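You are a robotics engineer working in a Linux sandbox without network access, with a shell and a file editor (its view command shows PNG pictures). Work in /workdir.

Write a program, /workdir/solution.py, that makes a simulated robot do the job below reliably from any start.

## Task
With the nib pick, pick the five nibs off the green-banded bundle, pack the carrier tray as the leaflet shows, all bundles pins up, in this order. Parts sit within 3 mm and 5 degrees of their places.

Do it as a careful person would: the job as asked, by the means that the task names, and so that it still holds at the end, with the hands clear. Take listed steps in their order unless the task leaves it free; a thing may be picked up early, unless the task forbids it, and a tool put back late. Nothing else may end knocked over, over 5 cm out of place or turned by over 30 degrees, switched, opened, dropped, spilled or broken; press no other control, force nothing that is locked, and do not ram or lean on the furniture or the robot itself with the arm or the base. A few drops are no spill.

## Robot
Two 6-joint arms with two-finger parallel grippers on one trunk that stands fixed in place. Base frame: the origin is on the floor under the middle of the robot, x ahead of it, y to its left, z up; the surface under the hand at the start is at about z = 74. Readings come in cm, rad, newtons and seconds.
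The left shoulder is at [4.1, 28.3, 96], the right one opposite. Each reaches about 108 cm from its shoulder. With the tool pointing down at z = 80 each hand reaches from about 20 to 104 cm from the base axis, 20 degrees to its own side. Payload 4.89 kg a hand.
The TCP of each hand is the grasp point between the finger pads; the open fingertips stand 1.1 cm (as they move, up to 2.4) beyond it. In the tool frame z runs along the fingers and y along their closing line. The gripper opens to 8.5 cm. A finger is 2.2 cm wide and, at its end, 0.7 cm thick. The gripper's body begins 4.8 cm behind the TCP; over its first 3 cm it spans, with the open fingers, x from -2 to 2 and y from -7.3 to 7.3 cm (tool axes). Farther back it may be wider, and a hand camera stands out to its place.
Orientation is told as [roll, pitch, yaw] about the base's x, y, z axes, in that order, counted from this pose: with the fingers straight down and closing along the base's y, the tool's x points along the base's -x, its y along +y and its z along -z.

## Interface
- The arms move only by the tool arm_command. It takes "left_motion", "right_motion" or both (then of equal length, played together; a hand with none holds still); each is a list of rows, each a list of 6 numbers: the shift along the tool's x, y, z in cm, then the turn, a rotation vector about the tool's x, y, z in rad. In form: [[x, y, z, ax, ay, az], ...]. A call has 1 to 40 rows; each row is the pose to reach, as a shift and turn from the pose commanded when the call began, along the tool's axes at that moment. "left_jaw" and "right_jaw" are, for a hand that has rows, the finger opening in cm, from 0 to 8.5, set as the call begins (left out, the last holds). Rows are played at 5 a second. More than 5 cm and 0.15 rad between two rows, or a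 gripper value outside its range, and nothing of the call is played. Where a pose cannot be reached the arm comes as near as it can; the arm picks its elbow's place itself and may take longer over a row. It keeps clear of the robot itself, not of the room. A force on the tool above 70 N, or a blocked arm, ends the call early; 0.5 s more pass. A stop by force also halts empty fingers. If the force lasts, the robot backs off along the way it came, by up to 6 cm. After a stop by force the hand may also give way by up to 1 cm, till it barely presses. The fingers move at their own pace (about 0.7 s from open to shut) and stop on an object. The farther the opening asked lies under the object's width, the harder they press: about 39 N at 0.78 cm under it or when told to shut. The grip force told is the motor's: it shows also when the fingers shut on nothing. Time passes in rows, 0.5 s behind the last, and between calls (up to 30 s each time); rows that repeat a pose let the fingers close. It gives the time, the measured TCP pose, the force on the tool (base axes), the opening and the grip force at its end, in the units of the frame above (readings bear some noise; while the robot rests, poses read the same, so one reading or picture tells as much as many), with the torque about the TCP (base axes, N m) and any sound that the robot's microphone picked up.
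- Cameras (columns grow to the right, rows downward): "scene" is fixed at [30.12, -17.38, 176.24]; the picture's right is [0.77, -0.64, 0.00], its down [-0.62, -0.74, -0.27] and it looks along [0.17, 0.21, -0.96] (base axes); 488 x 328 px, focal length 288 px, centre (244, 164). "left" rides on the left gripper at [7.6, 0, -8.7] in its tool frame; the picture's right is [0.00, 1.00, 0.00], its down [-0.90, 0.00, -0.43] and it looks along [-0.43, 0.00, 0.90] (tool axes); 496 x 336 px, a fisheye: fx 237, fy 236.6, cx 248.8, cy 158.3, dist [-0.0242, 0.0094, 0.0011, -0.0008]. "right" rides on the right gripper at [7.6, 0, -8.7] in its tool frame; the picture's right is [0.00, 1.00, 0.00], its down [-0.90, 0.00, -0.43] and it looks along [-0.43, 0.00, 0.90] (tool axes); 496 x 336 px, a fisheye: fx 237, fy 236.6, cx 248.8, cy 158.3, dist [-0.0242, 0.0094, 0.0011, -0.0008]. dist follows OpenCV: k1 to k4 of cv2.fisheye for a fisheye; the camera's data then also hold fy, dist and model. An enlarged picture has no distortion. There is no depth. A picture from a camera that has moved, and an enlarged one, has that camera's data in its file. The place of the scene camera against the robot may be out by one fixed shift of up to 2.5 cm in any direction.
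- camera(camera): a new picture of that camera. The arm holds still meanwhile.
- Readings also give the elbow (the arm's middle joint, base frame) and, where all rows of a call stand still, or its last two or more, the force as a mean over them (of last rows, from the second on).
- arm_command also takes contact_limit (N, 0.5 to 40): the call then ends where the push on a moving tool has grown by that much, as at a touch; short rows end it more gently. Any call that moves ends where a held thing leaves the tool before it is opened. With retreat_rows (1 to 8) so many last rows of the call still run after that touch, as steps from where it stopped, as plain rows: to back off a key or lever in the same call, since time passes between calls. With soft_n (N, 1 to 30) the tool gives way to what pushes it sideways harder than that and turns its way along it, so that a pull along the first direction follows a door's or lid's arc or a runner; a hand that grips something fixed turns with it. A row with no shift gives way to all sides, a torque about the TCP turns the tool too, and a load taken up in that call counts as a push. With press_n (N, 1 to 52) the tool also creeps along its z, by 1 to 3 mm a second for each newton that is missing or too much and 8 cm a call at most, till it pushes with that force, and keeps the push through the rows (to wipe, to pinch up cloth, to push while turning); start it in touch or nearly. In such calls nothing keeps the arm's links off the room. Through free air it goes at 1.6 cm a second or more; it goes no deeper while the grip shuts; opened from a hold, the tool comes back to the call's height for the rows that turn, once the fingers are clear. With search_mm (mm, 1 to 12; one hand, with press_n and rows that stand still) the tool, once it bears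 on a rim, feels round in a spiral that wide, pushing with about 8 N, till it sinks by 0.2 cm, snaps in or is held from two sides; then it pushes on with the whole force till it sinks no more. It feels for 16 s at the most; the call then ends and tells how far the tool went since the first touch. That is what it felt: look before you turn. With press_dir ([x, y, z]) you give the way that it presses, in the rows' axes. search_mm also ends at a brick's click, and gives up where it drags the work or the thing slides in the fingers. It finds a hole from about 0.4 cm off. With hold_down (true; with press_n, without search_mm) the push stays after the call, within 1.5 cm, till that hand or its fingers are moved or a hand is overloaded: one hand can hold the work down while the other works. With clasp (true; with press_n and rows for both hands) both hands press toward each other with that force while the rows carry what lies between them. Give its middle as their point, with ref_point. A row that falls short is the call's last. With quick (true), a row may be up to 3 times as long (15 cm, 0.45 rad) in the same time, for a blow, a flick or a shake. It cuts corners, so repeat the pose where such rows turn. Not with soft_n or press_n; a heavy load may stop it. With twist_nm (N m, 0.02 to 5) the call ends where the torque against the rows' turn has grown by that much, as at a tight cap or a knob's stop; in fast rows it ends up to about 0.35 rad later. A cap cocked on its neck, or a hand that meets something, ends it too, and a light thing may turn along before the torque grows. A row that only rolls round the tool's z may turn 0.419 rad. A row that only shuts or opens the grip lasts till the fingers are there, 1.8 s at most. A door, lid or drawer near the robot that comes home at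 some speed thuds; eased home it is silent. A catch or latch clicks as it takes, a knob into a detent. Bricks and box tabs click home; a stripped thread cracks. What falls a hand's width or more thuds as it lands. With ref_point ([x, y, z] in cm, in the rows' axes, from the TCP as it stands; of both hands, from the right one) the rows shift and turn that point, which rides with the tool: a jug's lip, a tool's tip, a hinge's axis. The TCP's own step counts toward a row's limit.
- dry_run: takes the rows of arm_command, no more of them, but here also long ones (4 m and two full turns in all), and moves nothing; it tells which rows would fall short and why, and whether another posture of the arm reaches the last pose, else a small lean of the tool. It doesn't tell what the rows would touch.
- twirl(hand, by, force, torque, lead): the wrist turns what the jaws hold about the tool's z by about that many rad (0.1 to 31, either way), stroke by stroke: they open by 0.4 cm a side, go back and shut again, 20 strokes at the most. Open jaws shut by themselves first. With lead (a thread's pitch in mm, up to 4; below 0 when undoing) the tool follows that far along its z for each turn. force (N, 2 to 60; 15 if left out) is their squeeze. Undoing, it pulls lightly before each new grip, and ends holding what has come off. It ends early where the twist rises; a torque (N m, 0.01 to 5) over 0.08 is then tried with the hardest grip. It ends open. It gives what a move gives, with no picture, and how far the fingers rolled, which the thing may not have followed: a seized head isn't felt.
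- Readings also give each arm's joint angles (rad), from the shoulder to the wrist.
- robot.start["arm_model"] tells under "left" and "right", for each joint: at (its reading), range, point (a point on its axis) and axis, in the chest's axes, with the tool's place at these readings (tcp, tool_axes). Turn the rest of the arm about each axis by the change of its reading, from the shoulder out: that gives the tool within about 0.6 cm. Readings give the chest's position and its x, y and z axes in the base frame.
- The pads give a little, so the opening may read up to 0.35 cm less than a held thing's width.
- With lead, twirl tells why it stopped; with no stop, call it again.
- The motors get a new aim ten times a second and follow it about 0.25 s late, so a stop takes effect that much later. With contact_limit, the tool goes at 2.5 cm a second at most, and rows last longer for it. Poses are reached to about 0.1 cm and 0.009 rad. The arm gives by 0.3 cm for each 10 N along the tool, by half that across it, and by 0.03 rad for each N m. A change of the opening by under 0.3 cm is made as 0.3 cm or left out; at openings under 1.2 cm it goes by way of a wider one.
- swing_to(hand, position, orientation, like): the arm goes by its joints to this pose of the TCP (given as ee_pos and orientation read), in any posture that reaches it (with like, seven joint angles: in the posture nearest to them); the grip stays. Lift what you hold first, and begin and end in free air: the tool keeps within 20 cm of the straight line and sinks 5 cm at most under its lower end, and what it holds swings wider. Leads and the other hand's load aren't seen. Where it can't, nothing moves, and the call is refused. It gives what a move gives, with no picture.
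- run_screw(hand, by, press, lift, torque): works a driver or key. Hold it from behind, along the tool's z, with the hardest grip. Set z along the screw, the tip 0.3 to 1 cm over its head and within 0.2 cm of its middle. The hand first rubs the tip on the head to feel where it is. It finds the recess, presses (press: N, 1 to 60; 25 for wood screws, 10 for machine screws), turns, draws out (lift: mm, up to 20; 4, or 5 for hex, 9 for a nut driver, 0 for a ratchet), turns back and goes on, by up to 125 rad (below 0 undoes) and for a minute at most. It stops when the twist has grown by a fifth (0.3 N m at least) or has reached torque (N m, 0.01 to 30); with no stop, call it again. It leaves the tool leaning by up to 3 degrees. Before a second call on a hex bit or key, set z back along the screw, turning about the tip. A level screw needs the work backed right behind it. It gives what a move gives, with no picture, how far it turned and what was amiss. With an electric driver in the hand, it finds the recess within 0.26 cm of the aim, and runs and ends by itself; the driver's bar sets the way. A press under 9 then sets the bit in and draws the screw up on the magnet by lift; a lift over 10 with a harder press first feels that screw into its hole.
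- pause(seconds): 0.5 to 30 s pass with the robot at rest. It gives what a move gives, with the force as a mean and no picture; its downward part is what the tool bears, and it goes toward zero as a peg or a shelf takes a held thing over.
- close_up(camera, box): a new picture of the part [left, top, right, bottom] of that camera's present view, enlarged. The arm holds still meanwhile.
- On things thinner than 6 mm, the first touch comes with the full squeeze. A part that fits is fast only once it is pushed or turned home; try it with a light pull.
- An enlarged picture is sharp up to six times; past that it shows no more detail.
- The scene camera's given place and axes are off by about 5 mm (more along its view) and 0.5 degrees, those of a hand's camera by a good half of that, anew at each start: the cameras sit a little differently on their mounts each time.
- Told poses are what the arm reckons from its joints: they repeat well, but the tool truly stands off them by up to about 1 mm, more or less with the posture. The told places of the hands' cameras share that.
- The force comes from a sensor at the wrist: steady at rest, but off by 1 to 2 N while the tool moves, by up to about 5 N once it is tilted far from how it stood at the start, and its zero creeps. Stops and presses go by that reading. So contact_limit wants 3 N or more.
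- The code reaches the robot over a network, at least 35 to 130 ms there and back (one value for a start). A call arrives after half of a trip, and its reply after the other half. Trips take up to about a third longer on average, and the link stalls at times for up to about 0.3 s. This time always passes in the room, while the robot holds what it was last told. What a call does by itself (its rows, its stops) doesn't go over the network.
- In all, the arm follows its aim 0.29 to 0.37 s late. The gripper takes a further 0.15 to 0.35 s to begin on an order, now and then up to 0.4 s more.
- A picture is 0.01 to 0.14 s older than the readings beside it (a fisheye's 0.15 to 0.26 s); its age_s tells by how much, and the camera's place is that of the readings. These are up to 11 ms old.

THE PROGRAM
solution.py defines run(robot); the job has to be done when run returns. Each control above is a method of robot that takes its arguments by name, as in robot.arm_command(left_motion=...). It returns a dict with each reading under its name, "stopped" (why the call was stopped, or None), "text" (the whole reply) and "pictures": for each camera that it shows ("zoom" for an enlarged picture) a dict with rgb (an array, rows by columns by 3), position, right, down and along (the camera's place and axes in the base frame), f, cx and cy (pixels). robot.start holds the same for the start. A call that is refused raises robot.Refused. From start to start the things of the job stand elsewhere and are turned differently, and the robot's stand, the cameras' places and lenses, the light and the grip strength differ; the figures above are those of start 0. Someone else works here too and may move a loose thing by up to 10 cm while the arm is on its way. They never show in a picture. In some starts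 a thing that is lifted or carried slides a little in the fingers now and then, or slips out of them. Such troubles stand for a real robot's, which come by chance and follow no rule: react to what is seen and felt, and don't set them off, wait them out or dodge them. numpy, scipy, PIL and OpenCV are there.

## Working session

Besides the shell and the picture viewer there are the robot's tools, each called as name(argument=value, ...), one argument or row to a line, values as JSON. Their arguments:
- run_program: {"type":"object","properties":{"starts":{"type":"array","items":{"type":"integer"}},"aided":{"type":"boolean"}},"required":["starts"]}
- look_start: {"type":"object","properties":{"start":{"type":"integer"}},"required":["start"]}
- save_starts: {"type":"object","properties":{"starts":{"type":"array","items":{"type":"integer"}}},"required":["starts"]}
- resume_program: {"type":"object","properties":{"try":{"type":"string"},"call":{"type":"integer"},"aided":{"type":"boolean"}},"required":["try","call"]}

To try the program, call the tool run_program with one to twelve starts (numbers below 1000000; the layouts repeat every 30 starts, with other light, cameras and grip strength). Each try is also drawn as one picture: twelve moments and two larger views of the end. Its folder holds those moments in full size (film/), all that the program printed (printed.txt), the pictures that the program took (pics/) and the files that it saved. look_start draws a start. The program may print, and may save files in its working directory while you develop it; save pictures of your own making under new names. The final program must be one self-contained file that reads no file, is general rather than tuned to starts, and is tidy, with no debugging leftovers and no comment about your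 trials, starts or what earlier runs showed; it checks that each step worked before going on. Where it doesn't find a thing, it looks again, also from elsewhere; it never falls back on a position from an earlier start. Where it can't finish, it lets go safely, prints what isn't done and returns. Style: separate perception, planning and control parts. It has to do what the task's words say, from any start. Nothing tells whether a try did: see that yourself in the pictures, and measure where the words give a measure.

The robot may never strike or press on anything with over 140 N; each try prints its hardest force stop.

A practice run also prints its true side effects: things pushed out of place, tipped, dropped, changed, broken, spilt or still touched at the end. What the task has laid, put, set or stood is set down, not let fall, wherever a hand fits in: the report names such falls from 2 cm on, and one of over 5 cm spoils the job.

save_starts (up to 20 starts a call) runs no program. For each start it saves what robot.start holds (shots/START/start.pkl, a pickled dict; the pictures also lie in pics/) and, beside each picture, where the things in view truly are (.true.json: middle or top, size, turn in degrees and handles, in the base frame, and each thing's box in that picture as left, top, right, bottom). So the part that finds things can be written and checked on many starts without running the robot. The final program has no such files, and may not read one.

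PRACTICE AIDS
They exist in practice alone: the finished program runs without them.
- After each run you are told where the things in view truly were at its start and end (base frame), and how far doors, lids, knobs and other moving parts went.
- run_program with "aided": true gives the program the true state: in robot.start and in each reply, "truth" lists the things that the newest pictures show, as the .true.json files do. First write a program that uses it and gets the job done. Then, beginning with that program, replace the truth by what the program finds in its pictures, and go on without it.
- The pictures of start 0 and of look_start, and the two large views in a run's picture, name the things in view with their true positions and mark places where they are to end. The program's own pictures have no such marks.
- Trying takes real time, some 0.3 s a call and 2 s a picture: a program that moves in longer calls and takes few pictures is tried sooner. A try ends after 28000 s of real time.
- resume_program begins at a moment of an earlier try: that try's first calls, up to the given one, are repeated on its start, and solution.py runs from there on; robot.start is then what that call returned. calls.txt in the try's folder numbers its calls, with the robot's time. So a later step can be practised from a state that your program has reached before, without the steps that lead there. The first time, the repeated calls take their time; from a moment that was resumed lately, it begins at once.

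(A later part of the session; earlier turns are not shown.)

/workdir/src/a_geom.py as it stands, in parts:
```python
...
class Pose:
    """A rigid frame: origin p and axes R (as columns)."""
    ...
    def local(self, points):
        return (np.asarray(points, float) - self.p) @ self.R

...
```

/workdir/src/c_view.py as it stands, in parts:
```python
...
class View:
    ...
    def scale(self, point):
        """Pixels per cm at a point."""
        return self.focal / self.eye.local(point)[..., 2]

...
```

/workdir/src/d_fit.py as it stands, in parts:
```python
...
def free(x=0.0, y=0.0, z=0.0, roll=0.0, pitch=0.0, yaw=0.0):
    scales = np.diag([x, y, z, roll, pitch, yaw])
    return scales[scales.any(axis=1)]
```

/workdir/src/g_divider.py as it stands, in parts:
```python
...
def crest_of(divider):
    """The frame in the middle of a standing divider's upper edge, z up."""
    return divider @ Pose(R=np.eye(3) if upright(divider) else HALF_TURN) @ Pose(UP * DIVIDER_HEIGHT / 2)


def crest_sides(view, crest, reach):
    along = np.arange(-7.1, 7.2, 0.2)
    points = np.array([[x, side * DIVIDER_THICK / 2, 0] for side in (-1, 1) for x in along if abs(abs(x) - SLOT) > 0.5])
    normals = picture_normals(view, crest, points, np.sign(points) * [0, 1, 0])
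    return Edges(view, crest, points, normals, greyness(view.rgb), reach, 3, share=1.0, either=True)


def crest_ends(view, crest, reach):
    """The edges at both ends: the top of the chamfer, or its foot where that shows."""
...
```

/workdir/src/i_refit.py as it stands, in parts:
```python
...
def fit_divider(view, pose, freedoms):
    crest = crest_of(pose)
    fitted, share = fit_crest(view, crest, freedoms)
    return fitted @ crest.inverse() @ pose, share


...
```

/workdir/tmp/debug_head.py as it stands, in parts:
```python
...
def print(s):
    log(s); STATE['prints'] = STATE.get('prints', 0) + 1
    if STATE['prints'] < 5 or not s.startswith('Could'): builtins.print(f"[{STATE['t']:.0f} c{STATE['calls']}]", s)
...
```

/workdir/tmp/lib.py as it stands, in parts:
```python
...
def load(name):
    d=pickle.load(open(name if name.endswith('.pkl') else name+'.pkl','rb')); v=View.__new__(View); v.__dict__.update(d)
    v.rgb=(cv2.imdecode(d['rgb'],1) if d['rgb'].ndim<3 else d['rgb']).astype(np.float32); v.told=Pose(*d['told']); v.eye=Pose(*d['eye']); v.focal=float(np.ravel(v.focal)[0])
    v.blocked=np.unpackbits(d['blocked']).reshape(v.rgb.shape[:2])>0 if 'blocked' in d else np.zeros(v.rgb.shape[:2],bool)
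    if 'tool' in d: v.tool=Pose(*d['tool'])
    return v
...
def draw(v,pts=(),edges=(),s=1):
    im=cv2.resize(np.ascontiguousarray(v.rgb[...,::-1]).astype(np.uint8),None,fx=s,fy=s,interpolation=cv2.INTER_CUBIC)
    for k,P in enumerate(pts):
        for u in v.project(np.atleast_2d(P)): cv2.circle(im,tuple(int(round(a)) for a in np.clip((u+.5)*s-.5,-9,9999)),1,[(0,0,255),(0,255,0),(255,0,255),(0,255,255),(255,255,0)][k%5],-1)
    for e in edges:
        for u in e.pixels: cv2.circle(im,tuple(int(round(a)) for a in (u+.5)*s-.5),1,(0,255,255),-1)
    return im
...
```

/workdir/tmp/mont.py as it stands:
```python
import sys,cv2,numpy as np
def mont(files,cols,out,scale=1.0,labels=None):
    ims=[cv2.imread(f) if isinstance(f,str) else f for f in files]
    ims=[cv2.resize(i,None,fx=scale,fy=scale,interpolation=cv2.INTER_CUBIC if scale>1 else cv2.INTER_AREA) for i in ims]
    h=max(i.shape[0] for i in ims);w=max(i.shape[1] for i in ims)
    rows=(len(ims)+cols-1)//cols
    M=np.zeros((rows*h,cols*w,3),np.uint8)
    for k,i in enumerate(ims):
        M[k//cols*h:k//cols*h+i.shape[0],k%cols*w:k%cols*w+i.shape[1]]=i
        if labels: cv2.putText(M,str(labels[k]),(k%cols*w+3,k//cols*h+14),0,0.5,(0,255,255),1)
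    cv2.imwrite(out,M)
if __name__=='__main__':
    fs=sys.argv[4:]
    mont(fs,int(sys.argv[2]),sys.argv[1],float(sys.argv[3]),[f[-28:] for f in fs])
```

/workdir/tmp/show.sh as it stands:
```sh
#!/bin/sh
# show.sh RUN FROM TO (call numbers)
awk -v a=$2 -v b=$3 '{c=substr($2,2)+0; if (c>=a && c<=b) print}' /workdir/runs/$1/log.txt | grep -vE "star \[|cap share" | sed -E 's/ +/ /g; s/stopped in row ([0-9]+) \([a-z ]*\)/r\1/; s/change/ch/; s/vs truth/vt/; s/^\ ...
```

```bash
cd /workdir && cat src/n_scout.py src/i_refit.py; grep -n "def pose_distance" -A4 src/a_geom.py
```

```text
# ----------------------------------------------------------- control: looking

class Scout:
    """Looks for things with the hands' cameras and keeps the bench up to date."""

    CENTRE, HALF = np.array([75.0, 0.0]), np.array([45.0, 65.0])
    COUNTS = {"tray": 1, "bundle": 8, "green bundle": 1, "pick": 1, "divider": 4, "hood": 1}
    SPOT_SIZES = {"bundle": (3.0, 2.1), "green bundle": (3.0, 2.1), "pick": (5.5, 1.4), "divider": (8.5, 7.0)}
    CALIBRATION = [{}, {"roll": 1.5}, {"roll": -1.5}, {"lean": 0.5}, {"lean": -0.5}]

    def __init__(self, hands, bench):
        self.hands, self.bench = hands, bench
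        self.panoramas, self.spots, self.overviews = [], [], 0

    def survey(self):
        self.overview()
        for hand in self.hands.values():
            self.find("tray")
            if not hand.correction.any():
                self.calibrate(hand)
        for kind in ("hood", "pick", "bundle", "green bundle", "divider"):
            self.find(kind)
        self.bench.add_fixtures()

    def overview(self):
        """Wide pictures from high up: they show the bins, the backdrop, and pale spots worth a closer look."""
        bench, shift = self.bench, (0, 5, -5)[self.overviews % 3]
        self.panoramas, self.overviews = [], self.overviews + 1
        for hand in self.hands.values():
            for x in (56, 78):
                hand.travel(Pose([x + shift, 22 * SIDE[hand.name] + shift, 114], tool_axes(0)), jaw=8.5)
                self.panoramas.append(hand.panorama())
        bins, self.rough_tray = bins_and_tray(self.panoramas, self.CENTRE, self.HALF)
        if not bench.all("bin"):
            if len(bins) < 2:
                raise Trouble("the two bins are not in sight")
            for pose in bins:
                bench.add("bin", pose)
            bench.front = min(pose.p[0] for pose in bins) - BIN_HALF[0] - 1
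        top, pale = pale_shares(self.panoramas, self.CENTRE, self.HALF, bench.front)
        bench.backdrop = backdrop_foot(top, (pale > 0) & (top.points[..., 0] > bench.front + 32))
        self.spots = pale_spots(top, (pale >= 0.5) & ~bench.in_container(top.points) & (bench.before_backdrop(top.points) > 0.5))

    def calibrate(self, hand):
        """Finds how the hand's camera sits, from views of the tray."""
        tray = self.bench.one("tray")
        yaw, views = bearing(tray.pose.p - hand.arm.points[0]), []
        stations = [(np.zeros(3), options) for options in self.CALIBRATION]
        for shift, options in stations + [(heading(yaw + np.pi / 2) * side * 9, {}) for side in (-1, 1)]:
            tool = vantage(hand.arm, self.bench, tray.pose.p + shift, 29, yaw, 0.0, **options)
            if tool:
                hand.travel(tool, jaw=8.5)
                views.append(hand.zoom(tray.pose.p, 28))
        correction, pose, errors = calibrate(views, tray.pose, hand.correction)
        log("calibrated", hand.name, correction, pose.p, errors)
        if np.sum(errors < 0.06) < max(4, len(views) - 1):
            raise tray.missing("the views of the tray do not agree")
        hand.correction = correction
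        self.bench.update(tray, pose)

    def hand_for(self, point):
        """The hand that reaches a point best; one that is already out is preferred, and one with a load is not sent away."""
        merit = lambda hand: hand.arm.slack(point) + 6 * (hand.pose.p[0] > 43) + 1000 * bool(hand.load)
        return max(self.hands.values(), key=merit)

    def look(self, point, width=30, lean=0.0, hand=None):
        """A picture of a place from above, or None where no hand gets there."""
        hand = hand or self.hand_for(point)
        tool = vantage(hand.arm, self.bench, point, 0.93 * width, lean=lean)
        if tool is None:
            return None
        hand.travel(tool, jaw=8.5)
        view = hand.zoom(point, width)
        if hand.load and hand.load.kind != "hood":
            view.blocked |= view.silhouette(hand.load.solids(), 4)
        return view

    def likely_places(self, kind):
        bench = self.bench
        if kind == "tray":
            return [self.rough_tray.p] if self.rough_tray else []
        if kind == "hood":
            seen = [pose.p for view in self.panoramas for pose in knobs(view, self.CENTRE, self.HALF)
                    if bench.before_backdrop(pose.p) > 3 and not bench.in_container(pose.p)]
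            return sorted(seen, key=lambda point: -sum(apart(point, other) < 4 for other in seen) + abs(point[1]) / 100)[:4]
        unlike = lambda spot: np.abs(np.sort(spot[1])[::-1] - self.SPOT_SIZES[kind]).sum() + abs(spot[0].p[1]) / 30
        containers = [thing.pose.p for thing in bench.all("bin")] if kind == "bundle" else []
        return containers + [pose.p for pose, _ in sorted(self.spots, key=unlike)[:3]]

    def places(self, kind, last_seen):
        """Where to look, and with what sideways lean: likely places first, then the whole bench."""
        if last_seen:
            shifts = [np.zeros(3)] + [heading(k * np.pi / 2) * 8 for k in range(4)]
            yield from ((point + shift, 0.0) for shift in shifts for point in last_seen)
            if any(hand.load for hand in self.hands.values()):
                return
            yield from ((point, lean) for lean in (0.3, -0.3) for point in last_seen)
            self.overview()
        likely = self.likely_places(kind)
        if kind == "divider" and likely:
            yield from ((likely[0] + [dx, 0, 0], 0.0) for dx in (0, 8, -8))
        yield from ((point, lean) for lean in (0.0, 0.3, -0.3) for point in likely)
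        for y, x in itertools.product((0, 18, -18, 36, -36), (10, 26, 42)):
            yield np.array([self.bench.front + x, self.bench.middle_line() + y, TABLE]), 0.0

    def find(self, kind):
        """Looks till every thing of a kind is accounted for."""
        bench, count = self.bench, self.COUNTS[kind]
        complete = lambda: sum(not thing.lost for thing in bench.all(kind)) >= count
        if complete():
            return
        for point, lean in self.places(kind, [thing.middle for thing in bench.all(kind) if thing.lost]):
            point = np.array([max(point[0], bench.front + 5), point[1], TABLE + 2])
            view = self.look(point, 24 if kind in ("pick", "green bundle") else 30, lean)
            if view is None:
                continue
            for thing in bench.all("bin"):
                if apart(thing.pose.p, point) < 1:
                    thing.pose = refit("bin", view, thing.pose, bench.floor) or thing.pose
            for pose in detect(kind, view, point, 12, bench.floor):
                bench.register(kind, pose, count)
            log("looked for", kind, point, lean, np.array([thing.middle for thing in bench.all(kind) if not thing.lost]).round(1).tolist())
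            if complete():
                return
        raise Trouble(f"a {kind} cannot be found")

    def find_lost(self):
        for kind in self.COUNTS:
            if any(thing.lost for thing in self.bench.all(kind)):
                self.find(kind)

    def screens(self, view, thing):
        """The pixels in which loads and packed things may hide a thing."""
        loads = [hand.load for hand in self.hands.values() if hand.load]
        others = [other for other in self.bench.things if other is not thing and other.kind != "hood"
                  and (other in loads or other.seat and other.kind in BUNDLES)]
        return view.silhouette([solid for other in others for solid in other.solids()], 3)

    def confirm(self, view, thing):
        """Updates a resting thing from a close view."""
        pose = view and refit(thing.kind, view, thing.pose, self.bench.floor, self.screens(view, thing), bool(thing.seat))
        if pose is None:
            raise thing.missing(f"the {thing.kind} is not where it was")
        log_change(thing, pose)
        self.bench.update(thing, pose)

    def check(self, hand, thing):
        """Takes a picture of a resting thing from where the hand is, and updates it."""
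        self.confirm(hand.zoom(thing.middle + UP * 3 * (thing.kind == "tray"), 11 if thing.kind in BUNDLES else 26), thing)

    def check_load(self, hand):
        """Takes a picture of the thing in the fingers, and updates how it sits there."""
        thing = hand.load
        view = hand.zoom(thing.middle, 9 if thing.kind in BUNDLES else 14 if thing.kind == "pick" else 24)
        held = refit_held(thing.kind, view, hand.held)
        if held is None:
            raise Trouble(f"the {thing.kind} does not show where it should be in the {hand.name} hand")
        log_change(thing, view.tool @ held)
        hand.held, thing.pose = held, view.tool @ held


# ------------------------------------------ perception: finding and following

def detect(kind, view, centre, half, floor):
    """Poses of the things of a kind that a view shows within about `half` cm of a point."""
    if kind in BUNDLES:
        return bundles(view, centre, half, floor, kind == "green bundle")
    if kind == "divider":
        return standing_dividers(view, centre, half) + flat_dividers(view, centre, half)
    if kind == "hood":
        return hoods(view, centre, half, floor)
    return (picks if kind == "pick" else trays)(view, centre, half)


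def fit_divider(view, pose, freedoms):
    crest = crest_of(pose)
    fitted, share = fit_crest(view, crest, freedoms)
    return fitted @ crest.inverse() @ pose, share


def fit_standing(view, pose, floor):
    """Fits a divider on its edge; where it is about as high as it would stand, it is taken to stand."""
    pose, share = fit_divider(view, pose, free(x=0.3, y=0.3, z=0.3, yaw=0.03))
    crest, height = crest_of(pose).p, floor(pose.p) + DIVIDER_HEIGHT
    if abs(crest[2] - height) > 0.6:
        return pose, share
    return fit_divider(view, pose.shifted(view.at_height(view.project(crest), height) - crest), free(x=0.3, y=0.3, yaw=0.03))


def refit(kind, view, pose, floor, hidden=False, seated=False):
    """The pose of a resting thing as a close view shows it; None if it is not about where it was."""
    former = pose
    if kind in BUNDLES and upright(pose):
        return next((found for found in standing_bundles(view, pose.p, 1.5, floor) if apart(found.p, pose.p) < 1.5), None)
    if kind in BUNDLES:
        pose, share = fit_body(view, pose)
        share *= band_count(view, pose, kind == "green bundle") > 2
    elif kind == "divider" and lying(pose):
        pose, share = fit_face(view, pose, 0.45)
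        share *= share > 0.6
    elif kind == "divider":
        pose, share = fit_divider(view, pose, free(y=0.3, yaw=0.03)) if seated else fit_standing(view, pose, floor)
    elif kind == "pick":
        pose, share = fit_pick(view, pose, free(x=0.4, y=0.4, yaw=0.05))
    elif kind == "hood":
        pose, share = fit_hood(view, pose, free(x=0.3, y=0.3, yaw=0.03))
    elif kind == "bin":
        pose, share = fit_blue(view, pose, BIN_PARTS, free(x=1, y=1, yaw=0.1), 1.5)
    else:
        pose, share = fit_blue(view, pose, TRAY_PARTS, free(x=0.5, y=0.5, yaw=0.05), 0.8, hidden)
    log("refit", kind, round(share, 2))
    return pose if share > 0.4 and abs(pose.p[2] - former.p[2]) < 0.7 else None


def own_axes(tool, pose, twists):
    """Twists about the TCP, told in the axes of a thing in the fingers."""
    held = tool.inverse() @ pose
    return np.hstack([(twists[:, :3] + np.cross(twists[:, 3:], held.p)) @ held.R, twists[:, 3:] @ held.R])


def refit_held(kind, view, held):
    """The pose in the tool frame of a thing in the fingers; None if the view does not show it there."""
    tool, pose, least = view.tool, view.tool @ held, 0.4
    sliding = free(x=0.2, y=0.05, z=0.3, pitch=0.04)
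    if kind == "divider":
        pose, share = fit_divider(view, pose, free(x=0.2, y=0.05, yaw=0.004))
    elif kind in BUNDLES:
        (pose, share), least = fit_hanging(view, pose, own_axes(tool, pose, sliding)), 0.77
    elif kind == "hood":
        pose, share = fit_hood(view, pose, free(x=0.2, y=0.2, z=0.2, yaw=0.03))
    else:
        # One picture tells little about the pick's distance, so its swing under a push is preferred to a free slide.
        (pose, share), slid = (fit_pick(view, pose, np.vstack([ways, free(yaw=0.004)]))
                               for ways in (free(x=0.1, y=0.05, pitch=0.04), own_axes(tool, pose, sliding)))
        if slid[1] > share + 0.05:
            pose, share = slid
    log("refit_held", kind, round(share, 2))
    return tool.inverse() @ pose if share > least else None
111:def pose_distance(a, b):
112-    """How far two poses lie apart, with 0.1 rad counted as 1 cm."""
113-    return float(np.linalg.norm(a.twist_to(b) * [1, 1, 1, 10, 10, 10]))
114-
115-
```

```bash
cd /workdir && tmp/show.sh 021_start52 174 187 200; echo ...; tmp/show.sh 021_start52 203 300 200 | grep -v "reply left r\(9\|10\|11\): CONTACT" | cut -c1-200
```

```text
[c174 v46] STEP put the pick back
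[c174 v46] STEP fit the dividers
[c174 v46] take divider [76.878 29.006 76.1] [76.878 29.006 78.593] [0. 0. -1.] 1.85
[c176 v47] refit divider 0.93
[c176 v47] seen divider [76.92 28.96 76.3] ch [0.05 -0.04 0.2] [0. 0. -0.] vt [0.02 -0.04 0.] yaw 90.2/-90.0 tilt 0.0/0
[c179 v47] gap 0.28
[c182 v48] refit_held divider 0.8
[c182 v48] seen divider [77.06 -0.23 81.97] ch [-0.04 -0.13 0.01] [-0. 0.1 -0.6] vt [-0.14 -0.13 -0.03] yaw 9.0/-170.0 tilt 0.2/0
[c183 v49] refit tray 0.99
[c183 v49] seen tray [76.82 2.28 74.1] ch [0.12 -0.04 0.] [0. 0. 0.3] vt [0.02 -0.02 -2.1] yaw 9.8/10.0 tilt 0.0/0
[c185 v49] reply left r19: CONTACT [0.064 0.041 -2.892] [0.2 -0.3 0.3] 0.28 []
[c185 v49] inserted 1.99
[c187 v49] reply left r11: CONTACT [-0.049 0.004 -2.62] [0.2 0. 1.1] 0.28 []
[c187 v49] inserted 1.81
...
[c205 v49] set down divider [65.213 -9.104 75.9] -0.21
[c208 v49] take divider [65.194 -9.116 75.9] [65.194 -9.116 78.693] [0. 0. -1.] 1.85
[c212 v50] refit divider 1.0
[c212 v50] seen divider [64.92 -9.21 75.9] ch [-0.28 -0.09 0.] [0. 0. 0.7] vt [-0.08 -0.01 0.] yaw -179.9/0.0 tilt 0.0/0
[c215 v50] gap 0.28
[c218 v51] refit_held divider 1.0
[c218 v51] seen divider [77.4 -0.17 82.02] ch [0.01 0.07 0.01] [-0. -0.1 -0.1] vt [-0.1 0.03 0.02] yaw -170.4/10.0 tilt 0.2/0
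[c219 v52] refit tray 1.0
[c219 v52] seen tray [76.64 2.29 74.1] ch [-0.18 0.02 0.] [0. 0. -0.4] vt [-0.06 -0.01 -2.1] yaw 9.3/9.0 tilt 0.0/0
[c221 v52] reply right r30: CONTACT [-0.184 -0.085 -0.772] [0.5 0.8 0.3] 0.32 []
[c221 v52] inserted -0.13
[c221 v52] lowered divider -0.13
[c226 v53] refit tray 1.0
[c226 v53] seen tray [76.76 2.2 74.1] ch [0.12 -0.09 0.] [0. 0. 0.4] vt [-0.14 0. -2.1] yaw 9.8/10.0 tilt 0.0/0
[c227 v54] refit divider 0.94
[c227 v54] seen divider [77.18 -0.26 76.4] ch [-0. 0. 0.] [0. 0. -0.4] vt [-0.12 0.04 0.1] yaw -170.6/9.0 tilt 0.0/0
[c227 v54] misfit divider 0.0
[c227 v54] take divider [80.295 28.896 76.1] [80.295 28.896 78.593] [0. 0. -1.] 1.85
[c230 v55] refit divider 0.89
[c230 v55] seen divider [80.32 28.92 76.3] ch [0.03 0.02 0.2] [0. 0. 0.] vt [0.02 -0.08 0.] yaw 90.2/-90.0 tilt 0.0/0
[c233 v55] gap 0.32
[c236 v56] refit_held divider 1.0
[c236 v56] seen divider [75.9 4.53 81.81] ch [-0.28 -0.16 -0.] [-0. -0. -0.] vt [-0.4 -0.17 1.11] yaw 9.8/-170.0 tilt 0.2/0
[c237 v57] refit tray 0.81
[c237 v57] seen tray [76.84 2.23 74.1] ch [0.08 0.03 0.] [0. 0. 0.3] vt [-0.06 0.03 -2.1] yaw 10.1/10.0 tilt 0.0/0
[c239 v57] reply left r4: CONTACT [0.162 0.023 -5.532] [-0.3 -0.8 0.8] 0.28 []
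[c239 v57] inserted 4.63
[c241 v57] inserted 4.56
[c243 v57] reply left r17: CONTACT [-0.002 -0.04 -3.62] [-0.3 0. 1.2] 0.28 []
[c243 v57] inserted 2.76
[c245 v57] inserted 2.79
[c247 v57] inserted 2.79
[c249 v57] inserted 2.77
[c251 v57] inserted 2.8
[c253 v57] inserted 2.79
[c255 v57] lowered divider 2.76
[c256 v57] Could not yet fit the dividers: the divider does not go into its place.
[c256 v57] at persist:2285 > pack_dividers:2368 > seat:2146
[c259 v57] reply left r7: CONTACT [-0.049 -0.012 -1.629] [0.2 -0.2 1.] 0.28 []
[c259 v57] set down divider [73.358 15.175 75.9] 0.81
[c262 v57] take divider [73.306 15.153 75.9] [73.306 15.153 78.693] [0. 0. -1.] 1.85
[c265 v58] refit divider 1.0
[c265 v58] seen divider [72.93 14.82 75.9] ch [-0.38 -0.33 0.] [0. 0. 0.2] vt [0.03 0.02 0.] yaw -149.8/30.0 tilt 0.0/0
[c268 v58] gap 0.28
[c271 v59] refit_held divider 0.62
[c271 v59] seen divider [76.33 4.66 81.97] ch [-0.06 -0.08 0.01] [-0. 0. 0.1] vt [-0.07 -0.04 -0.03] yaw -169.8/10.0 tilt 0.2/0
[c272 v60] refit tray 0.83
[c272 v60] seen tray [76.96 2.34 74.1] ch [0.12 0.1 0.] [0. 0. -0.4] vt [0.06 0.04 -2.1] yaw 9.7/9.0 tilt 0.0/0
[c274 v60] reply left r15: CONTACT [0.083 -0.049 -4.382] [-0.3 -0.7 0.9] 0.28 []
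[c274 v60] inserted 3.48
[c276 v60] inserted 3.53
[c278 v60] reply left r17: CONTACT [0.053 0.036 -2.6] [-0.3 0.2 1.6] 0.28 []
[c278 v60] inserted 1.71
[c280 v60] inserted 1.74
[c282 v60] inserted 1.76
[c284 v60] inserted 1.71
[c286 v60] inserted 1.77
[c288 v60] inserted 1.75
[c290 v60] lowered divider 1.72
[c291 v60] Could not yet fit the dividers: the divider does not go into its place.
[c291 v60] at persist:2285 > pack_dividers:2368 > seat:2146
[c294 v60] reply left r16: CONTACT [0.027 0.007 -0.55] [-0.7 0.3 2.5] 0.28 []
[c294 v60] set down divider [73.508 15.308 75.9] -0.27
[c297 v60] take divider [73.537 15.316 75.9] [73.537 15.316 78.693] [0. 0. -1.] 1.85
[c300 v61] refit divider 1.0
[c300 v61] seen divider [73.39 15.11 75.9] ch [-0.15 -0.2 -0.] [0. 0. 0.1] vt [-0.01 0.01 -0.] yaw 30.1/-150.0 tilt 0.0/0
```

```bash
cd /workdir && cat resume.sh build.sh; cat tmp/debug_head.py; ls tmp/e*.py; tmp/show.sh 021_start52 300 325 200 | grep -v "reply left r\(9\|10\|11\): CONTACT" | cut -c1-200
```

```text
#!/bin/sh
# resume.sh RUN CALL [experiment.py]
cd /workdir; ./build.sh debug $3
python3 - $1 $2 <<'P'
import sys,pickle,base64
f=open(f'runs/{sys.argv[1]}/states.pkl','rb')
while True:
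    n,b=pickle.load(f)
    if n==int(sys.argv[2]): break
open('solution.py','a').write(f"\nSAVED = {base64.b64encode(b)!r}\n")
P
#!/bin/sh
# build.sh debug [extra.py] | final
cd /workdir
if [ "$1" = final ]; then cat src/[a-y]_*.py | grep -vE '^\s*log(_[a-z]+)?\(' > solution.py
else cat src/[a-y]_*.py tmp/debug_head.py $2 > solution.py; fi
python3 -c "import ast;ast.parse(open('solution.py').read())" && wc -l solution.py


# debugging aids
import pickle, traceback, time
np.set_printoptions(precision=3, suppress=True, linewidth=170)
STATE = dict(t=0, calls=0, views=0, truth=[])
NAMES = {"bundle": "picked tube bundle", "green bundle": "green-banded bundle", "divider": "slotted divider", "pick": "nib pick", "hood": "dust hood", "tray": "carrier tray"}
import builtins
def log(*a):
    with open('log.txt', 'a') as f: builtins.print(f"[{STATE['t']:.0f} c{STATE['calls']} v{STATE['views']}]", *a, file=f)
def print(s):
    log(s); STATE['prints'] = STATE.get('prints', 0) + 1
    if STATE['prints'] < 5 or not s.startswith('Could'): builtins.print(f"[{STATE['t']:.0f} c{STATE['calls']}]", s)
def log_trace():
    tb = traceback.extract_tb(__import__("sys").exc_info()[2]); log("  at", " > ".join(f"{f.name}:{f.lineno}" for f in tb))
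def log_reply(hand, reply, stopped, miss):
    STATE['t'] = reply['t']; STATE['calls'] += 1
    extra = [l for l in reply['text'].split('\n') if l and not l.startswith(('left_', 'right_', 'chest', 't:'))]
    if stopped or (extra and any(k in ' '.join(extra).lower() for k in ('sound', 'thud', 'click'))):
        log("   reply", hand.name, stopped and stopped.replace("the force on the tool changed by as much as was asked; the commanded pose now lies on the row's line, as far along as the tool got", "CONTACT"), miss[:3], hand.force, hand.gap, ' | '.join(extra)[:260] if stopped == 'fell short' or not stopped else [e for e in extra if 'ound' in e])
def log_view(hand, v):
    STATE['calls'] += 1; STATE['views'] += 1
    d = dict(v.__dict__); d['rgb'] = cv2.imencode('.png', v.rgb.astype(np.uint8))[1]
    for k in ('told', 'eye', 'tool'): d[k] = (d[k].p, d[k].R)
    d['blocked'] = np.packbits(v.blocked); d['gap'] = hand.gap
    d['truth'] = STATE['truth'] = hand.robot.last.get('truth') or []
    d['things'] = [(t.kind, t.pose.p, t.pose.R, t.lost, t.seat is not None, t is hand.load) for t in hand.bench.things]
    d['held'] = (hand.held.p, hand.held.R) if hand.load else None
    pickle.dump(d, open(f"v{STATE['views']:03d}.pkl", 'wb'))
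def log_change(thing, pose):
    tw = thing.pose.twist_to(pose); mid = pose([0, 0, 3.39]) if thing.kind in BUNDLES else pose.p
    T = [t for t in STATE['truth'] if t['name'] == NAMES[thing.kind]]; s = ''
    if T:
        t = min(T, key=lambda t: np.linalg.norm(np.array(t['centre']) - mid))
        s = f"vs truth {(mid - t['centre']).round(2)} yaw {np.degrees(pose.yaw):.1f}/{t['yaw']} tilt {np.degrees(np.arccos(min(1, abs(pose.R[2, 2])))):.1f}/{t.get('tilt')}"
    log("  seen", thing.kind, mid.round(2), "change", (pose.p - thing.pose.p).round(2), np.degrees(tw[3:]).round(1), s)
import io, zlib, base64
class Packer(pickle.Pickler):
    def persistent_id(self, o):
        if isinstance(o, Spy) or isinstance(o, View): return ('none', '')
        if isinstance(o, type) and o.__module__ == Pose.__module__: return ('class', o.__name__)
        if isinstance(o, type) and issubclass(o, Exception): return ('none', '')
        if isinstance(o, np.ndarray) and o.ndim == 3 and o.size > 1e5: return ('array', o.shape)
class Unpacker(pickle.Unpickler):
    def persistent_load(self, pid): return {'none': lambda a: None, 'class': lambda a: globals()[a], 'array': lambda a: np.zeros(a, np.uint8)}[pid[0]](pid[1])
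def snapshot():
    job = STATE.get('job')
    if job:
        f = io.BytesIO(); Packer(f).dump(job)
        with open('states.pkl', 'ab') as g: pickle.dump((STATE['calls'], zlib.compress(f.getvalue())), g)
class Spy:
    def __init__(self, robot): self._r, self.last = robot, {}
    def __getattr__(self, n):
        a = getattr(self._r, n)
        if n in ('close_up', 'camera', 'arm_command'):
            def f(**k):
                snapshot(); r = a(**k)
                if n != 'arm_command': self.last = r
                return r
            return f
        return a
SAVED = None
def experiment(job):
    steps = job.steps()[1:]; job.steps = lambda: steps; STATE['job'] = None; job.run()
def run(robot):
    t0 = time.time(); robot = Spy(robot)
    if SAVED:
        job = Unpacker(io.BytesIO(zlib.decompress(base64.b64decode(SAVED)))).load()
        job.troubles = (Trouble, robot.Refused, ValueError); job.scout.panoramas = []
        for h in job.hands.values(): h.robot, h.jaw = robot, None
        experiment(job)
    else:
        job = STATE['job'] = Job(robot); job.run()
    print(f"real {round(time.time() - t0)} cpu {round(time.process_time())}")
tmp/e1.py
tmp/e2.py
tmp/e3.py
tmp/e4.py
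tmp/e5.py
tmp/e6.py
tmp/ed1.py
tmp/ed2.py
tmp/ed3.py
tmp/ed4.py
tmp/exp_head.py
[c300 v61] refit divider 1.0
[c300 v61] seen divider [73.39 15.11 75.9] ch [-0.15 -0.2 -0.] [0. 0. 0.1] vt [-0.01 0.01 -0.] yaw 30.1/-150.0 tilt 0.0/0
[c303 v61] gap 0.28
[c306 v62] refit_held divider 0.92
[c306 v62] seen divider [76.49 4.76 81.95] ch [-0.07 -0.03 -0.02] [0. -0. 0.1] vt [-0.11 -0.04 -0.05] yaw 9.7/-170.0 tilt 0.1/0
[c307 v63] refit tray 0.74
[c307 v63] seen tray [76.68 2.4 74.1] ch [-0.28 0.07 0.] [0. 0. 0.8] vt [-0.02 0.1 -2.1] yaw 10.5/10.0 tilt 0.0/0
[c309 v63] reply left r15: CONTACT [0.03 -0.007 -4.342] [-1.4 -1.1 1.1] 0.28 []
[c309 v63] inserted 3.44
[c311 v63] reply left r28: CONTACT [-0.116 0.02 -0.72] [-0.5 -0.2 0.8] 0.28 []
[c311 v63] inserted -0.14
[c311 v63] lowered divider -0.14
[c316 v64] refit tray 0.99
[c316 v64] seen tray [76.73 2.42 74.1] ch [0.04 0.02 0.] [0. 0. -0.1] vt [0.03 0.02 -2.1] yaw 10.3/10.0 tilt 0.0/0
[c317 v65] refit divider 0.94
[c317 v65] seen divider [76.27 4.92 76.4] ch [-0.01 0.04 0.] [0. 0. 0.1] vt [-0.03 0.02 0.1] yaw 10.4/-170.0 tilt 0.0/0
[c317 v65] misfit divider 0.04
[c317 v65] take divider [83.719 28.915 76.1] [83.719 28.915 78.593] [0. 0. -1.] 1.85
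[c319 v66] refit divider 0.89
[c319 v66] seen divider [83.74 28.9 76.3] ch [0.02 -0.01 0.2] [0. 0. -0.1] vt [0.04 -0.1 0.] yaw 90.2/-90.0 tilt 0.0/180
[c322 v66] gap 0.28
```

```bash
cd /workdir && cat src/g_divider.py src/d_fit.py; tmp/show.sh 021_start77 244 285 200 | cut -c1-200
```

```text
# ------------------------------------------------------ perception: dividers

# A divider's frame is in its middle, with x along it and z toward the mouths of its slots.

def crest_scores(top, level, yaw):
    """Per cell, how much it looks like the middle of a divider's upper edge: thin, even, pale, and of that length."""
    strip = Strip(top, yaw)
    level = strip.take(level)
    one, other = (level - strip.aside(level, side * 0.4) for side in (-1, 1))
    proud = np.clip(np.maximum(one, other), 0, 0.3)
    thin = np.minimum(np.minimum(np.abs(one), np.abs(other)), 0.1) * (proud > 0.04)
    sections = [strip.mean(level, x - 0.5, x + 0.5) for x in (-6.6, -5.2, -3.8, -1.2, 0, 1.2, 3.8, 5.2, 6.6)]
    ends = [sections[0] - strip.mean(level, -8.5, -7.9), sections[-1] - strip.mean(level, 7.9, 8.5),
            strip.mean(proud, -7.1, -6.1), strip.mean(proud, 6.1, 7.1)]
    uneven = np.mean(np.abs(np.diff(sections, axis=0)), axis=0)
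    return strip.give(strip.mean(thin, -7.2, 7.2) + np.minimum(np.min(ends, axis=0), 0.25) / 2 - uneven)


def crest_of(divider):
    """The frame in the middle of a standing divider's upper edge, z up."""
    return divider @ Pose(R=np.eye(3) if upright(divider) else HALF_TURN) @ Pose(UP * DIVIDER_HEIGHT / 2)


def crest_sides(view, crest, reach):
    along = np.arange(-7.1, 7.2, 0.2)
    points = np.array([[x, side * DIVIDER_THICK / 2, 0] for side in (-1, 1) for x in along if abs(abs(x) - SLOT) > 0.5])
    normals = picture_normals(view, crest, points, np.sign(points) * [0, 1, 0])
    return Edges(view, crest, points, normals, greyness(view.rgb), reach, 3, share=1.0, either=True)


def crest_ends(view, crest, reach):
    """The edges at both ends: the top of the chamfer, or its foot where that shows."""
    eye, points = crest.local(view.eye.p), []
    for side in (-1, 1):
        foot = abs(eye[1]) < 1.0 and DIVIDER_HALF - side * eye[0] < 0.35 * eye[2]
        points += [[side * (DIVIDER_HALF - 0.2 * (not foot)), y, -0.4 * foot] for y in np.linspace(-0.04, 0.04, 8)]
    points = np.array(points)
    normals = picture_normals(view, crest, points, np.sign(points) * [1, 0, 0])
    return Edges(view, crest, points, normals, greyness(view.rgb), reach, 6, share=0.45)


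def fit_crest(view, crest, freedoms):
    """Fits a divider's upper edge, given by a frame in the middle of that edge."""
    scale = view.scale(crest.p)
    measure = lambda p, reach: [crest_sides(view, p, max(2.0, 0.13 * scale)), crest_ends(view, p, reach)]
    return fit_pose(crest, measure, freedoms, [max(2.0, r * scale) for r in (0.8, 0.5, 0.3, 0.2)], max(1.0, scale / 20))


def notch_depth(view, crest):
    """How clearly the upper edge is broken where the slots would open."""
    depths = []
    for slot in (-SLOT, SLOT):
        along = np.arange(-0.9, 0.91, 0.06)
        pixels = view.project(crest(np.outer(slot + along, [1, 0, 0])))
        if view.shows(pixels).all():
            level = np.log(view.sample(pixels, greyness(view.rgb)) + 10)
            outer = np.abs(along) > 0.58
            depths.append(np.abs(level - np.polyval(np.polyfit(along[outer], level[outer], 1), along))[~outer].max())
    return depths


def standing_dividers(view, centre, half, yaws=np.radians(np.arange(0, 180, 1.5))):
    """Dividers that stand on edge, on the table or in the rack."""
    top = TopMap([view], TABLE + RACK_FLOOR / 2 + DIVIDER_HEIGHT, centre, half + 9.0, 0.1)
    level = np.log(greyness(top.rgb) + 10)
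    dividers = []
    for crest, _ in top.best_places([crest_scores(top, level, yaw) for yaw in yaws], yaws, 0.125, 0.6, 14):
        close = view.eye.p[2] < crest.p[2] + 22
        crest, share = fit_crest(view, crest, free(x=0.3, y=0.3, z=0.3 * close, yaw=0.03))
        depths = notch_depth(view, crest)
        twin = any(np.all(np.abs(other.local(crest.p)[:2]) < (12, 1.6)) for other in dividers)
        colours = view.sample(view.project(crest(np.outer(np.arange(-7, 7.1, 0.5), [1, 0, 0]))))
        if share > 0.65 and depths and not twin and np.median(blueness(colours)) < 0.15 and abs(crest.p[2] - top.z) < 0.9:
            way_up = np.eye(3) if np.mean(depths) > 0.12 else HALF_TURN
            dividers.append(crest @ Pose(-UP * DIVIDER_HEIGHT / 2, way_up))
    return dividers


def fit_face(view, pose, doubt):
    """Fits the outline of a flat divider's upper face."""
    face = pose @ Pose(R=turn([np.sign(pose.R[2, 1]) * -np.pi / 2, 0, 0])) @ Pose(UP * DIVIDER_THICK / 2)
    measure = lambda p, reach: [Edges(view, p, *outline(view, p, [box(DIVIDER_HALF, DIVIDER_HEIGHT / 2, 0, 0)]),
                                      greyness(view.rgb), reach, 8, share=0.9)]
    fitted, share = fit_pose(face, measure, free(x=0.3, y=0.3, yaw=0.03), [max(5.0, doubt * view.scale(pose.p)), 3], 1.5)
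    return fitted @ face.inverse() @ pose, share


def flat_dividers(view, centre, half):
    """Dividers that lie flat on the table."""
    top = TopMap([view], TABLE + DIVIDER_THICK, centre, half + 9.0, 0.1)
    level = np.log(greyness(top.rgb) + 10)
    yaws, scores = np.radians(np.arange(0, 360, 2.0)), []
    for yaw in yaws:
        strip = Strip(top, yaw)
        turned = strip.take(level)
        patch = lambda x, length, y, width: strip.aside(strip.mean(turned, x - length / 2, x + length / 2, width), y)
        face = np.min([patch(x, 3.0, y, 1.2) for x in (-5.2, 0, 5.2) for y in (-1, 1)], axis=0)
        dark = [patch(x, 0.2, 1.0, 1.2) for x in (-SLOT, SLOT)] + [patch(x, 0.4, 0, 3.0) for x in (-8.0, 8.0)]
        bridges = np.minimum(*(patch(x, 0.2, -0.9, 1.2) for x in (-SLOT, SLOT)))
        sides = sum(patch(0, 12, y * 1.7, 0.2) - patch(0, 12, y * 2.1, 0.2) for y in (-1, 1))
        scores.append(strip.give(np.minimum(np.minimum(face, bridges) - np.max(dark, axis=0), sides / 2)))
    dividers = []
    for pose, _ in top.best_places(scores, yaws, 0.15, 3.0, 4):
        pose, share = fit_face(view, pose @ Pose(-UP * DIVIDER_THICK / 2, turn([-np.pi / 2, 0, 0])), 0.3)
        if share > 0.6:
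            dividers.append(pose)
    return dividers


# ------------------------------------------------ perception: outline fitting

def hull_of(pixels):
    return cv2.convexHull(pixels.astype(np.float32), returnPoints=False)[:, 0]


def hull_normals(corners):
    along = np.roll(corners, -1, axis=0) - corners
    normals = np.column_stack([along[:, 1], -along[:, 0]]) / np.maximum(np.linalg.norm(along, axis=1), 1e-9)[:, None]
    return normals * np.sign(np.sum(normals * (corners - corners.mean(axis=0))))


def covered(view, pixels, solids, margin):
    """Which pixels lie within `margin` pixels of the picture of any of the convex solids."""
    hit = np.zeros(len(pixels), bool)
    for solid in solids:
        corners = view.project(solid)
        corners = corners[hull_of(corners)]
        normals = hull_normals(corners)
        hit |= (pixels @ normals.T - np.sum(corners * normals, axis=1)).max(axis=1) < margin
    return hit


def outline(view, pose, parts, spacing=5.0):
    """Points (in the thing's frame) on the outline of its convex parts, with outward normals in the picture."""
    points, normals = [], []
    for index, part in enumerate(parts):
        pixels = view.project(pose(part))
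        order = hull_of(pixels)
        lengths = np.linalg.norm(np.roll(pixels[order], -1, axis=0) - pixels[order], axis=1)
        ends = np.cumsum(lengths)
        places = np.arange(spacing / 2, min(ends[-1], 6000), spacing)
        side = np.searchsorted(ends, places)
        share = (1 - (ends[side] - places) / lengths[side])[:, None]
        found = part[order[side]] * (1 - share) + part[np.roll(order, -1)[side]] * share
        others = [pose(p) for i, p in enumerate(parts) if i != index]
        free = ~covered(view, view.project(pose(found)), others, 1.0)
        points.append(found[free])
        normals.append(hull_normals(pixels[order])[side][free])
    return np.vstack(points), np.vstack(normals)


def picture_normals(view, pose, points, outward):
    """Unit vectors in the picture along which the points move when they go `outward`."""
    normals = view.project(pose(points + 0.02 * np.asarray(outward))) - view.project(pose(points))
    return normals / (np.linalg.norm(normals, axis=1, keepdims=True) + 1e-9)


def profiles(view, image, pixels, normals, reach):
    """Values of `image` along each normal, in half-pixel steps, smoothed along the edge."""
    steps = np.arange(-reach - 3, reach + 3.1, 0.5)
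    tangents = normals[:, ::-1] * [1, -1]
    lines = pixels[:, None] + steps[None, :, None] * normals[:, None]
    return steps, np.mean([view.sample(lines + k * tangents[:, None], image) for k in (-2, -1, 0, 1, 2)], axis=0)


def pick_peaks(steps, response, reach, least, share):
    """Per row, the place of the last peak that is at least `least` and `share` of the highest."""
    before, here, after = response[:, :-2], response[:, 1:-1], response[:, 2:]
    peaks = (here > before) & (here >= after) & (here > least) & (np.abs(steps[1:-1]) <= reach)
    peaks &= here >= share * np.where(peaks, here, 0).max(axis=1, keepdims=True)
    index = peaks.shape[1] - 1 - np.argmax(peaks[:, ::-1], axis=1)
    a, b, c = (v[np.arange(len(index)), index] for v in (before, here, after))
    return steps[index + 1] + 0.25 * (a - c) / np.minimum(a - 2 * b + c, -1e-6), peaks.any(axis=1)


class Edges:
    """Where a picture shows the edges that belong to given points of a model."""

    def __init__(self, view, pose, points, normals, image, reach, least, hidden=False, share=0.35, ridge=0.0, either=False):
        pixels = view.project(pose(points))
        usable = view.shows(pixels, hidden) & view.shows(pixels + normals * (2 + reach / 2), hidden)
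        self.view, self.tried = view, int(usable.sum())
        self.points, self.normals, self.pixels = points[usable], normals[usable], pixels[usable]
        if self.tried:
            steps, values = profiles(view, image, self.pixels, self.normals, reach + 2 * ridge)
            if ridge:
                response = ndimage.gaussian_filter1d(values, 2 * ridge, axis=1, order=2, mode="nearest") * -(2 * ridge) ** 2
            else:
                response = ndimage.gaussian_filter1d(values, 2.0, axis=1, order=1, mode="nearest") * -5
            offsets, found = pick_peaks(steps, np.abs(response) if either else response, reach, least, share)
            self.pixels = (self.pixels + offsets[:, None] * self.normals)[found]
            self.points, self.normals = self.points[found], self.normals[found]

    def misses(self, pose, eye=None):
        return np.sum((self.view.project(pose(self.points), eye) - self.pixels) * self.normals, axis=1)


def fit_pose(pose, measure, freedoms, reaches, slack=1.0):
    """Moves a pose till its model lies on the edges that `measure(pose, reach)` finds.

    `freedoms` are rows of shift and turn in the thing's own axes, each scaled to what is plausible.
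    Gives the pose and the share of the model's points that found their edge.
    """
    freedoms = np.asarray(freedoms, float)
    for reach in reaches:
        edges = measure(pose, reach)
        if sum(len(e.points) for e in edges) < 12:
            return pose, 0.0
        misses = lambda x: np.concatenate([e.misses(pose.nudged(x @ freedoms)) for e in edges] + [0.3 * x])
        result = least_squares(misses, np.zeros(len(freedoms)), loss="cauchy", f_scale=slack * max(0.5, reach / 5))
        pose = pose.nudged(result.x @ freedoms)
    good = np.sum(np.abs(result.fun[:-len(freedoms)]) < 1.2 * slack)
    return pose, float(good / max(sum(e.tried for e in edges), 30))


def free(x=0.0, y=0.0, z=0.0, roll=0.0, pitch=0.0, yaw=0.0):
    scales = np.diag([x, y, z, roll, pitch, yaw])
    return scales[scales.any(axis=1)]
[c244 v64] gap 0.31
[c247 v65] refit_held divider 0.89
[c247 v65] seen divider [78.61 -4.76 81.89] ch [0.01 0.04 0.] [-0.1 -0. -0.2] vt [-0.69 -0.06 -0.01] yaw -170.9/9.0 tilt 0.2/180
[c248 v66] refit tray 0.98
[c248 v66] seen tray [78.22 -2.28 74.] ch [-0.02 0. 0.] [0. 0. -0.] vt [0.02 0.12 -2.2] yaw 99.1/-81.0 tilt 0.0/0
[c250 v66] reply left r13: CONTACT [-0.943 -0.068 -4.639] [0. -0.2 0.5] 0.29 []
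[c250 v66] inserted 3.83
[c252 v66] reply left r12: CONTACT [-0.898 0.015 -4.461] [0.1 -0.3 0.6] 0.29 []
[c252 v66] inserted 3.7
[c254 v66] reply left r11: CONTACT [-0.894 -0.006 -4.441] [-0.2 -0.1 1.] 0.29 []
[c254 v66] inserted 3.67
[c256 v66] reply left r13: CONTACT [-0.886 -0.021 -4.269] [-0.7 -0.4 1.2] 0.29 []
[c256 v66] inserted 3.47
[c258 v66] reply left r8: CONTACT [-0.926 0.057 -4.608] [-0.3 -0.3 0.8] 0.29 []
[c258 v66] inserted 3.87
[c260 v66] reply left r14: CONTACT [-0.864 -0.015 -4.1] [-0.4 -0.7 0.8] 0.29 []
[c260 v66] inserted 3.38
[c262 v66] reply left r11: CONTACT [-0.837 -0.01 -4.218] [-0.5 0.2 0.2] 0.29 []
[c262 v66] inserted 3.38
[c264 v66] reply left r11: CONTACT [-0.807 -0.03 -4.224] [-0.3 -0.8 0.7] 0.29 []
[c264 v66] inserted 3.38
[c266 v66] reply left r10: CONTACT [-0.79 -0.008 -4.156] [0.2 -0.9 1.2] 0.29 []
[c266 v66] lowered divider 3.31
[c267 v66] Could not yet fit the dividers: the divider does not go into its place.
[c267 v66] at persist:2285 > pack_dividers:2368 > seat:2146
[c269 v66] reply left r16: CONTACT [-0.164 0.061 -0.777] [-0.2 0.3 0.8] 0.29 []
[c269 v66] set down divider [86.138 10.297 75.9] -0.03
[c272 v66] take divider [86.177 10.326 75.9] [86.177 10.326 78.693] [0. 0. -1.] 1.8500000000000003
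[c274 v67] refit divider 0.94
[c274 v67] seen divider [86.41 9.8 75.9] ch [0.23 -0.52 -0.] [-0. -0. -0.1] vt [-0.09 0.1 -0.] yaw 120.3/-60.0 tilt 0.0/179
[c277 v67] gap 0.29
[c280 v68] refit_held divider 1.0
[c280 v68] seen divider [78.61 -4.66 81.98] ch [0.1 0.02 0.02] [-0. -0.1 -0.2] vt [0.01 0.04 -0.02] yaw -170.7/9.0 tilt 0.3/180
[c281 v69] refit tray 1.0
[c281 v69] seen tray [78.2 -2.26 74.] ch [-0.02 0.02 0.] [0. 0. -0.1] vt [-0.1 0.04 -2.2] yaw 99.0/-81.0 tilt 0.0/0
[c283 v69] reply left r30: CONTACT [0.014 0.006 -0.88] [-0.4 -0.7 0.6] 0.29 []
[c283 v69] inserted -0.02
[c283 v69] lowered divider -0.02
```

```bash
cd /workdir && cat > tmp/x.py <<'E'
from lib import *
import lib; lib.log=lambda *a:None
ims=[]
for r,n in (('77','v065'),('52','v048'),('52','v056'),('52','v059')):
    v=load(f'runs/021_start{r}/'+n)
    held=Pose(*v.held); pose=v.tool@held
    c=crest_of(pose)
    pts=c(np.array([[x,y,0] for x in np.arange(-7.4,7.41,.4) for y in (-.15,.15)]))
    f,share=fit_divider(v,pose,free(x=0.2,y=0.05,yaw=0.004))
    e=[crest_sides(v,crest_of(f),max(2,.13*v.scale(c.p))),crest_ends(v,crest_of(f),5)]
    print(r,n,share,held.p,pose.p,[t for t in v.truth if 'divider' in t['name'] and t['centre'][2]>79], v.tool.local(v.eye.p), c.local(v.eye.p))
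    ims.append(draw(v,[pts],[],s=2))
cv2.imwrite('tmp/o.png',np.vstack([np.hstack(ims[:2]),np.hstack(ims[2:])]))
E
python3 tmp/x.py
```

```text
77 v065 0.8909090909090909 [0.034 0.    2.447] [78.618 -4.774 81.894] [{'name': 'slotted divider', 'centre': [79.3, -4.7, 81.9], 'size': [15.2, 0.3, 3.8], 'yaw': 9.0, 'tilt': 180, 'foot_top_z': [80.0, 83.8]}] [ 7.337 -0.145 -8.093] [9.23  0.145 7.   ]
52 v048 0.8 [0.079 0.    2.5  ] [77.111 -0.108 81.974] [{'name': 'slotted divider', 'centre': [77.2, -0.1, 82.0], 'size': [15.2, 0.3, 3.8], 'yaw': -170.0, 'tilt': 0, 'foot_top_z': [80.0, 83.9]}] [ 8.173 -0.395 -9.188] [-8.094 -0.395  9.788]
52 v056 1.0 [ 0.053 -0.     2.381] [76.17   4.673 81.808] [{'name': 'slotted divider', 'centre': [76.3, 4.7, 80.7], 'size': [15.2, 0.3, 3.8], 'yaw': -170.0, 'tilt': 0, 'foot_top_z': [78.8, 82.6]}] [ 8.173 -0.395 -9.19 ] [-8.12  -0.395  9.67 ]
52 v059 0.62 [ 0.088 -0.     2.77 ] [76.408  4.759 81.969] [{'name': 'slotted divider', 'centre': [76.4, 4.7, 82.0], 'size': [15.2, 0.3, 3.8], 'yaw': 10.0, 'tilt': 0, 'foot_top_z': [80.0, 83.9]}] [ 8.172 -0.396 -9.189] [ 8.061  0.396 10.075]
```

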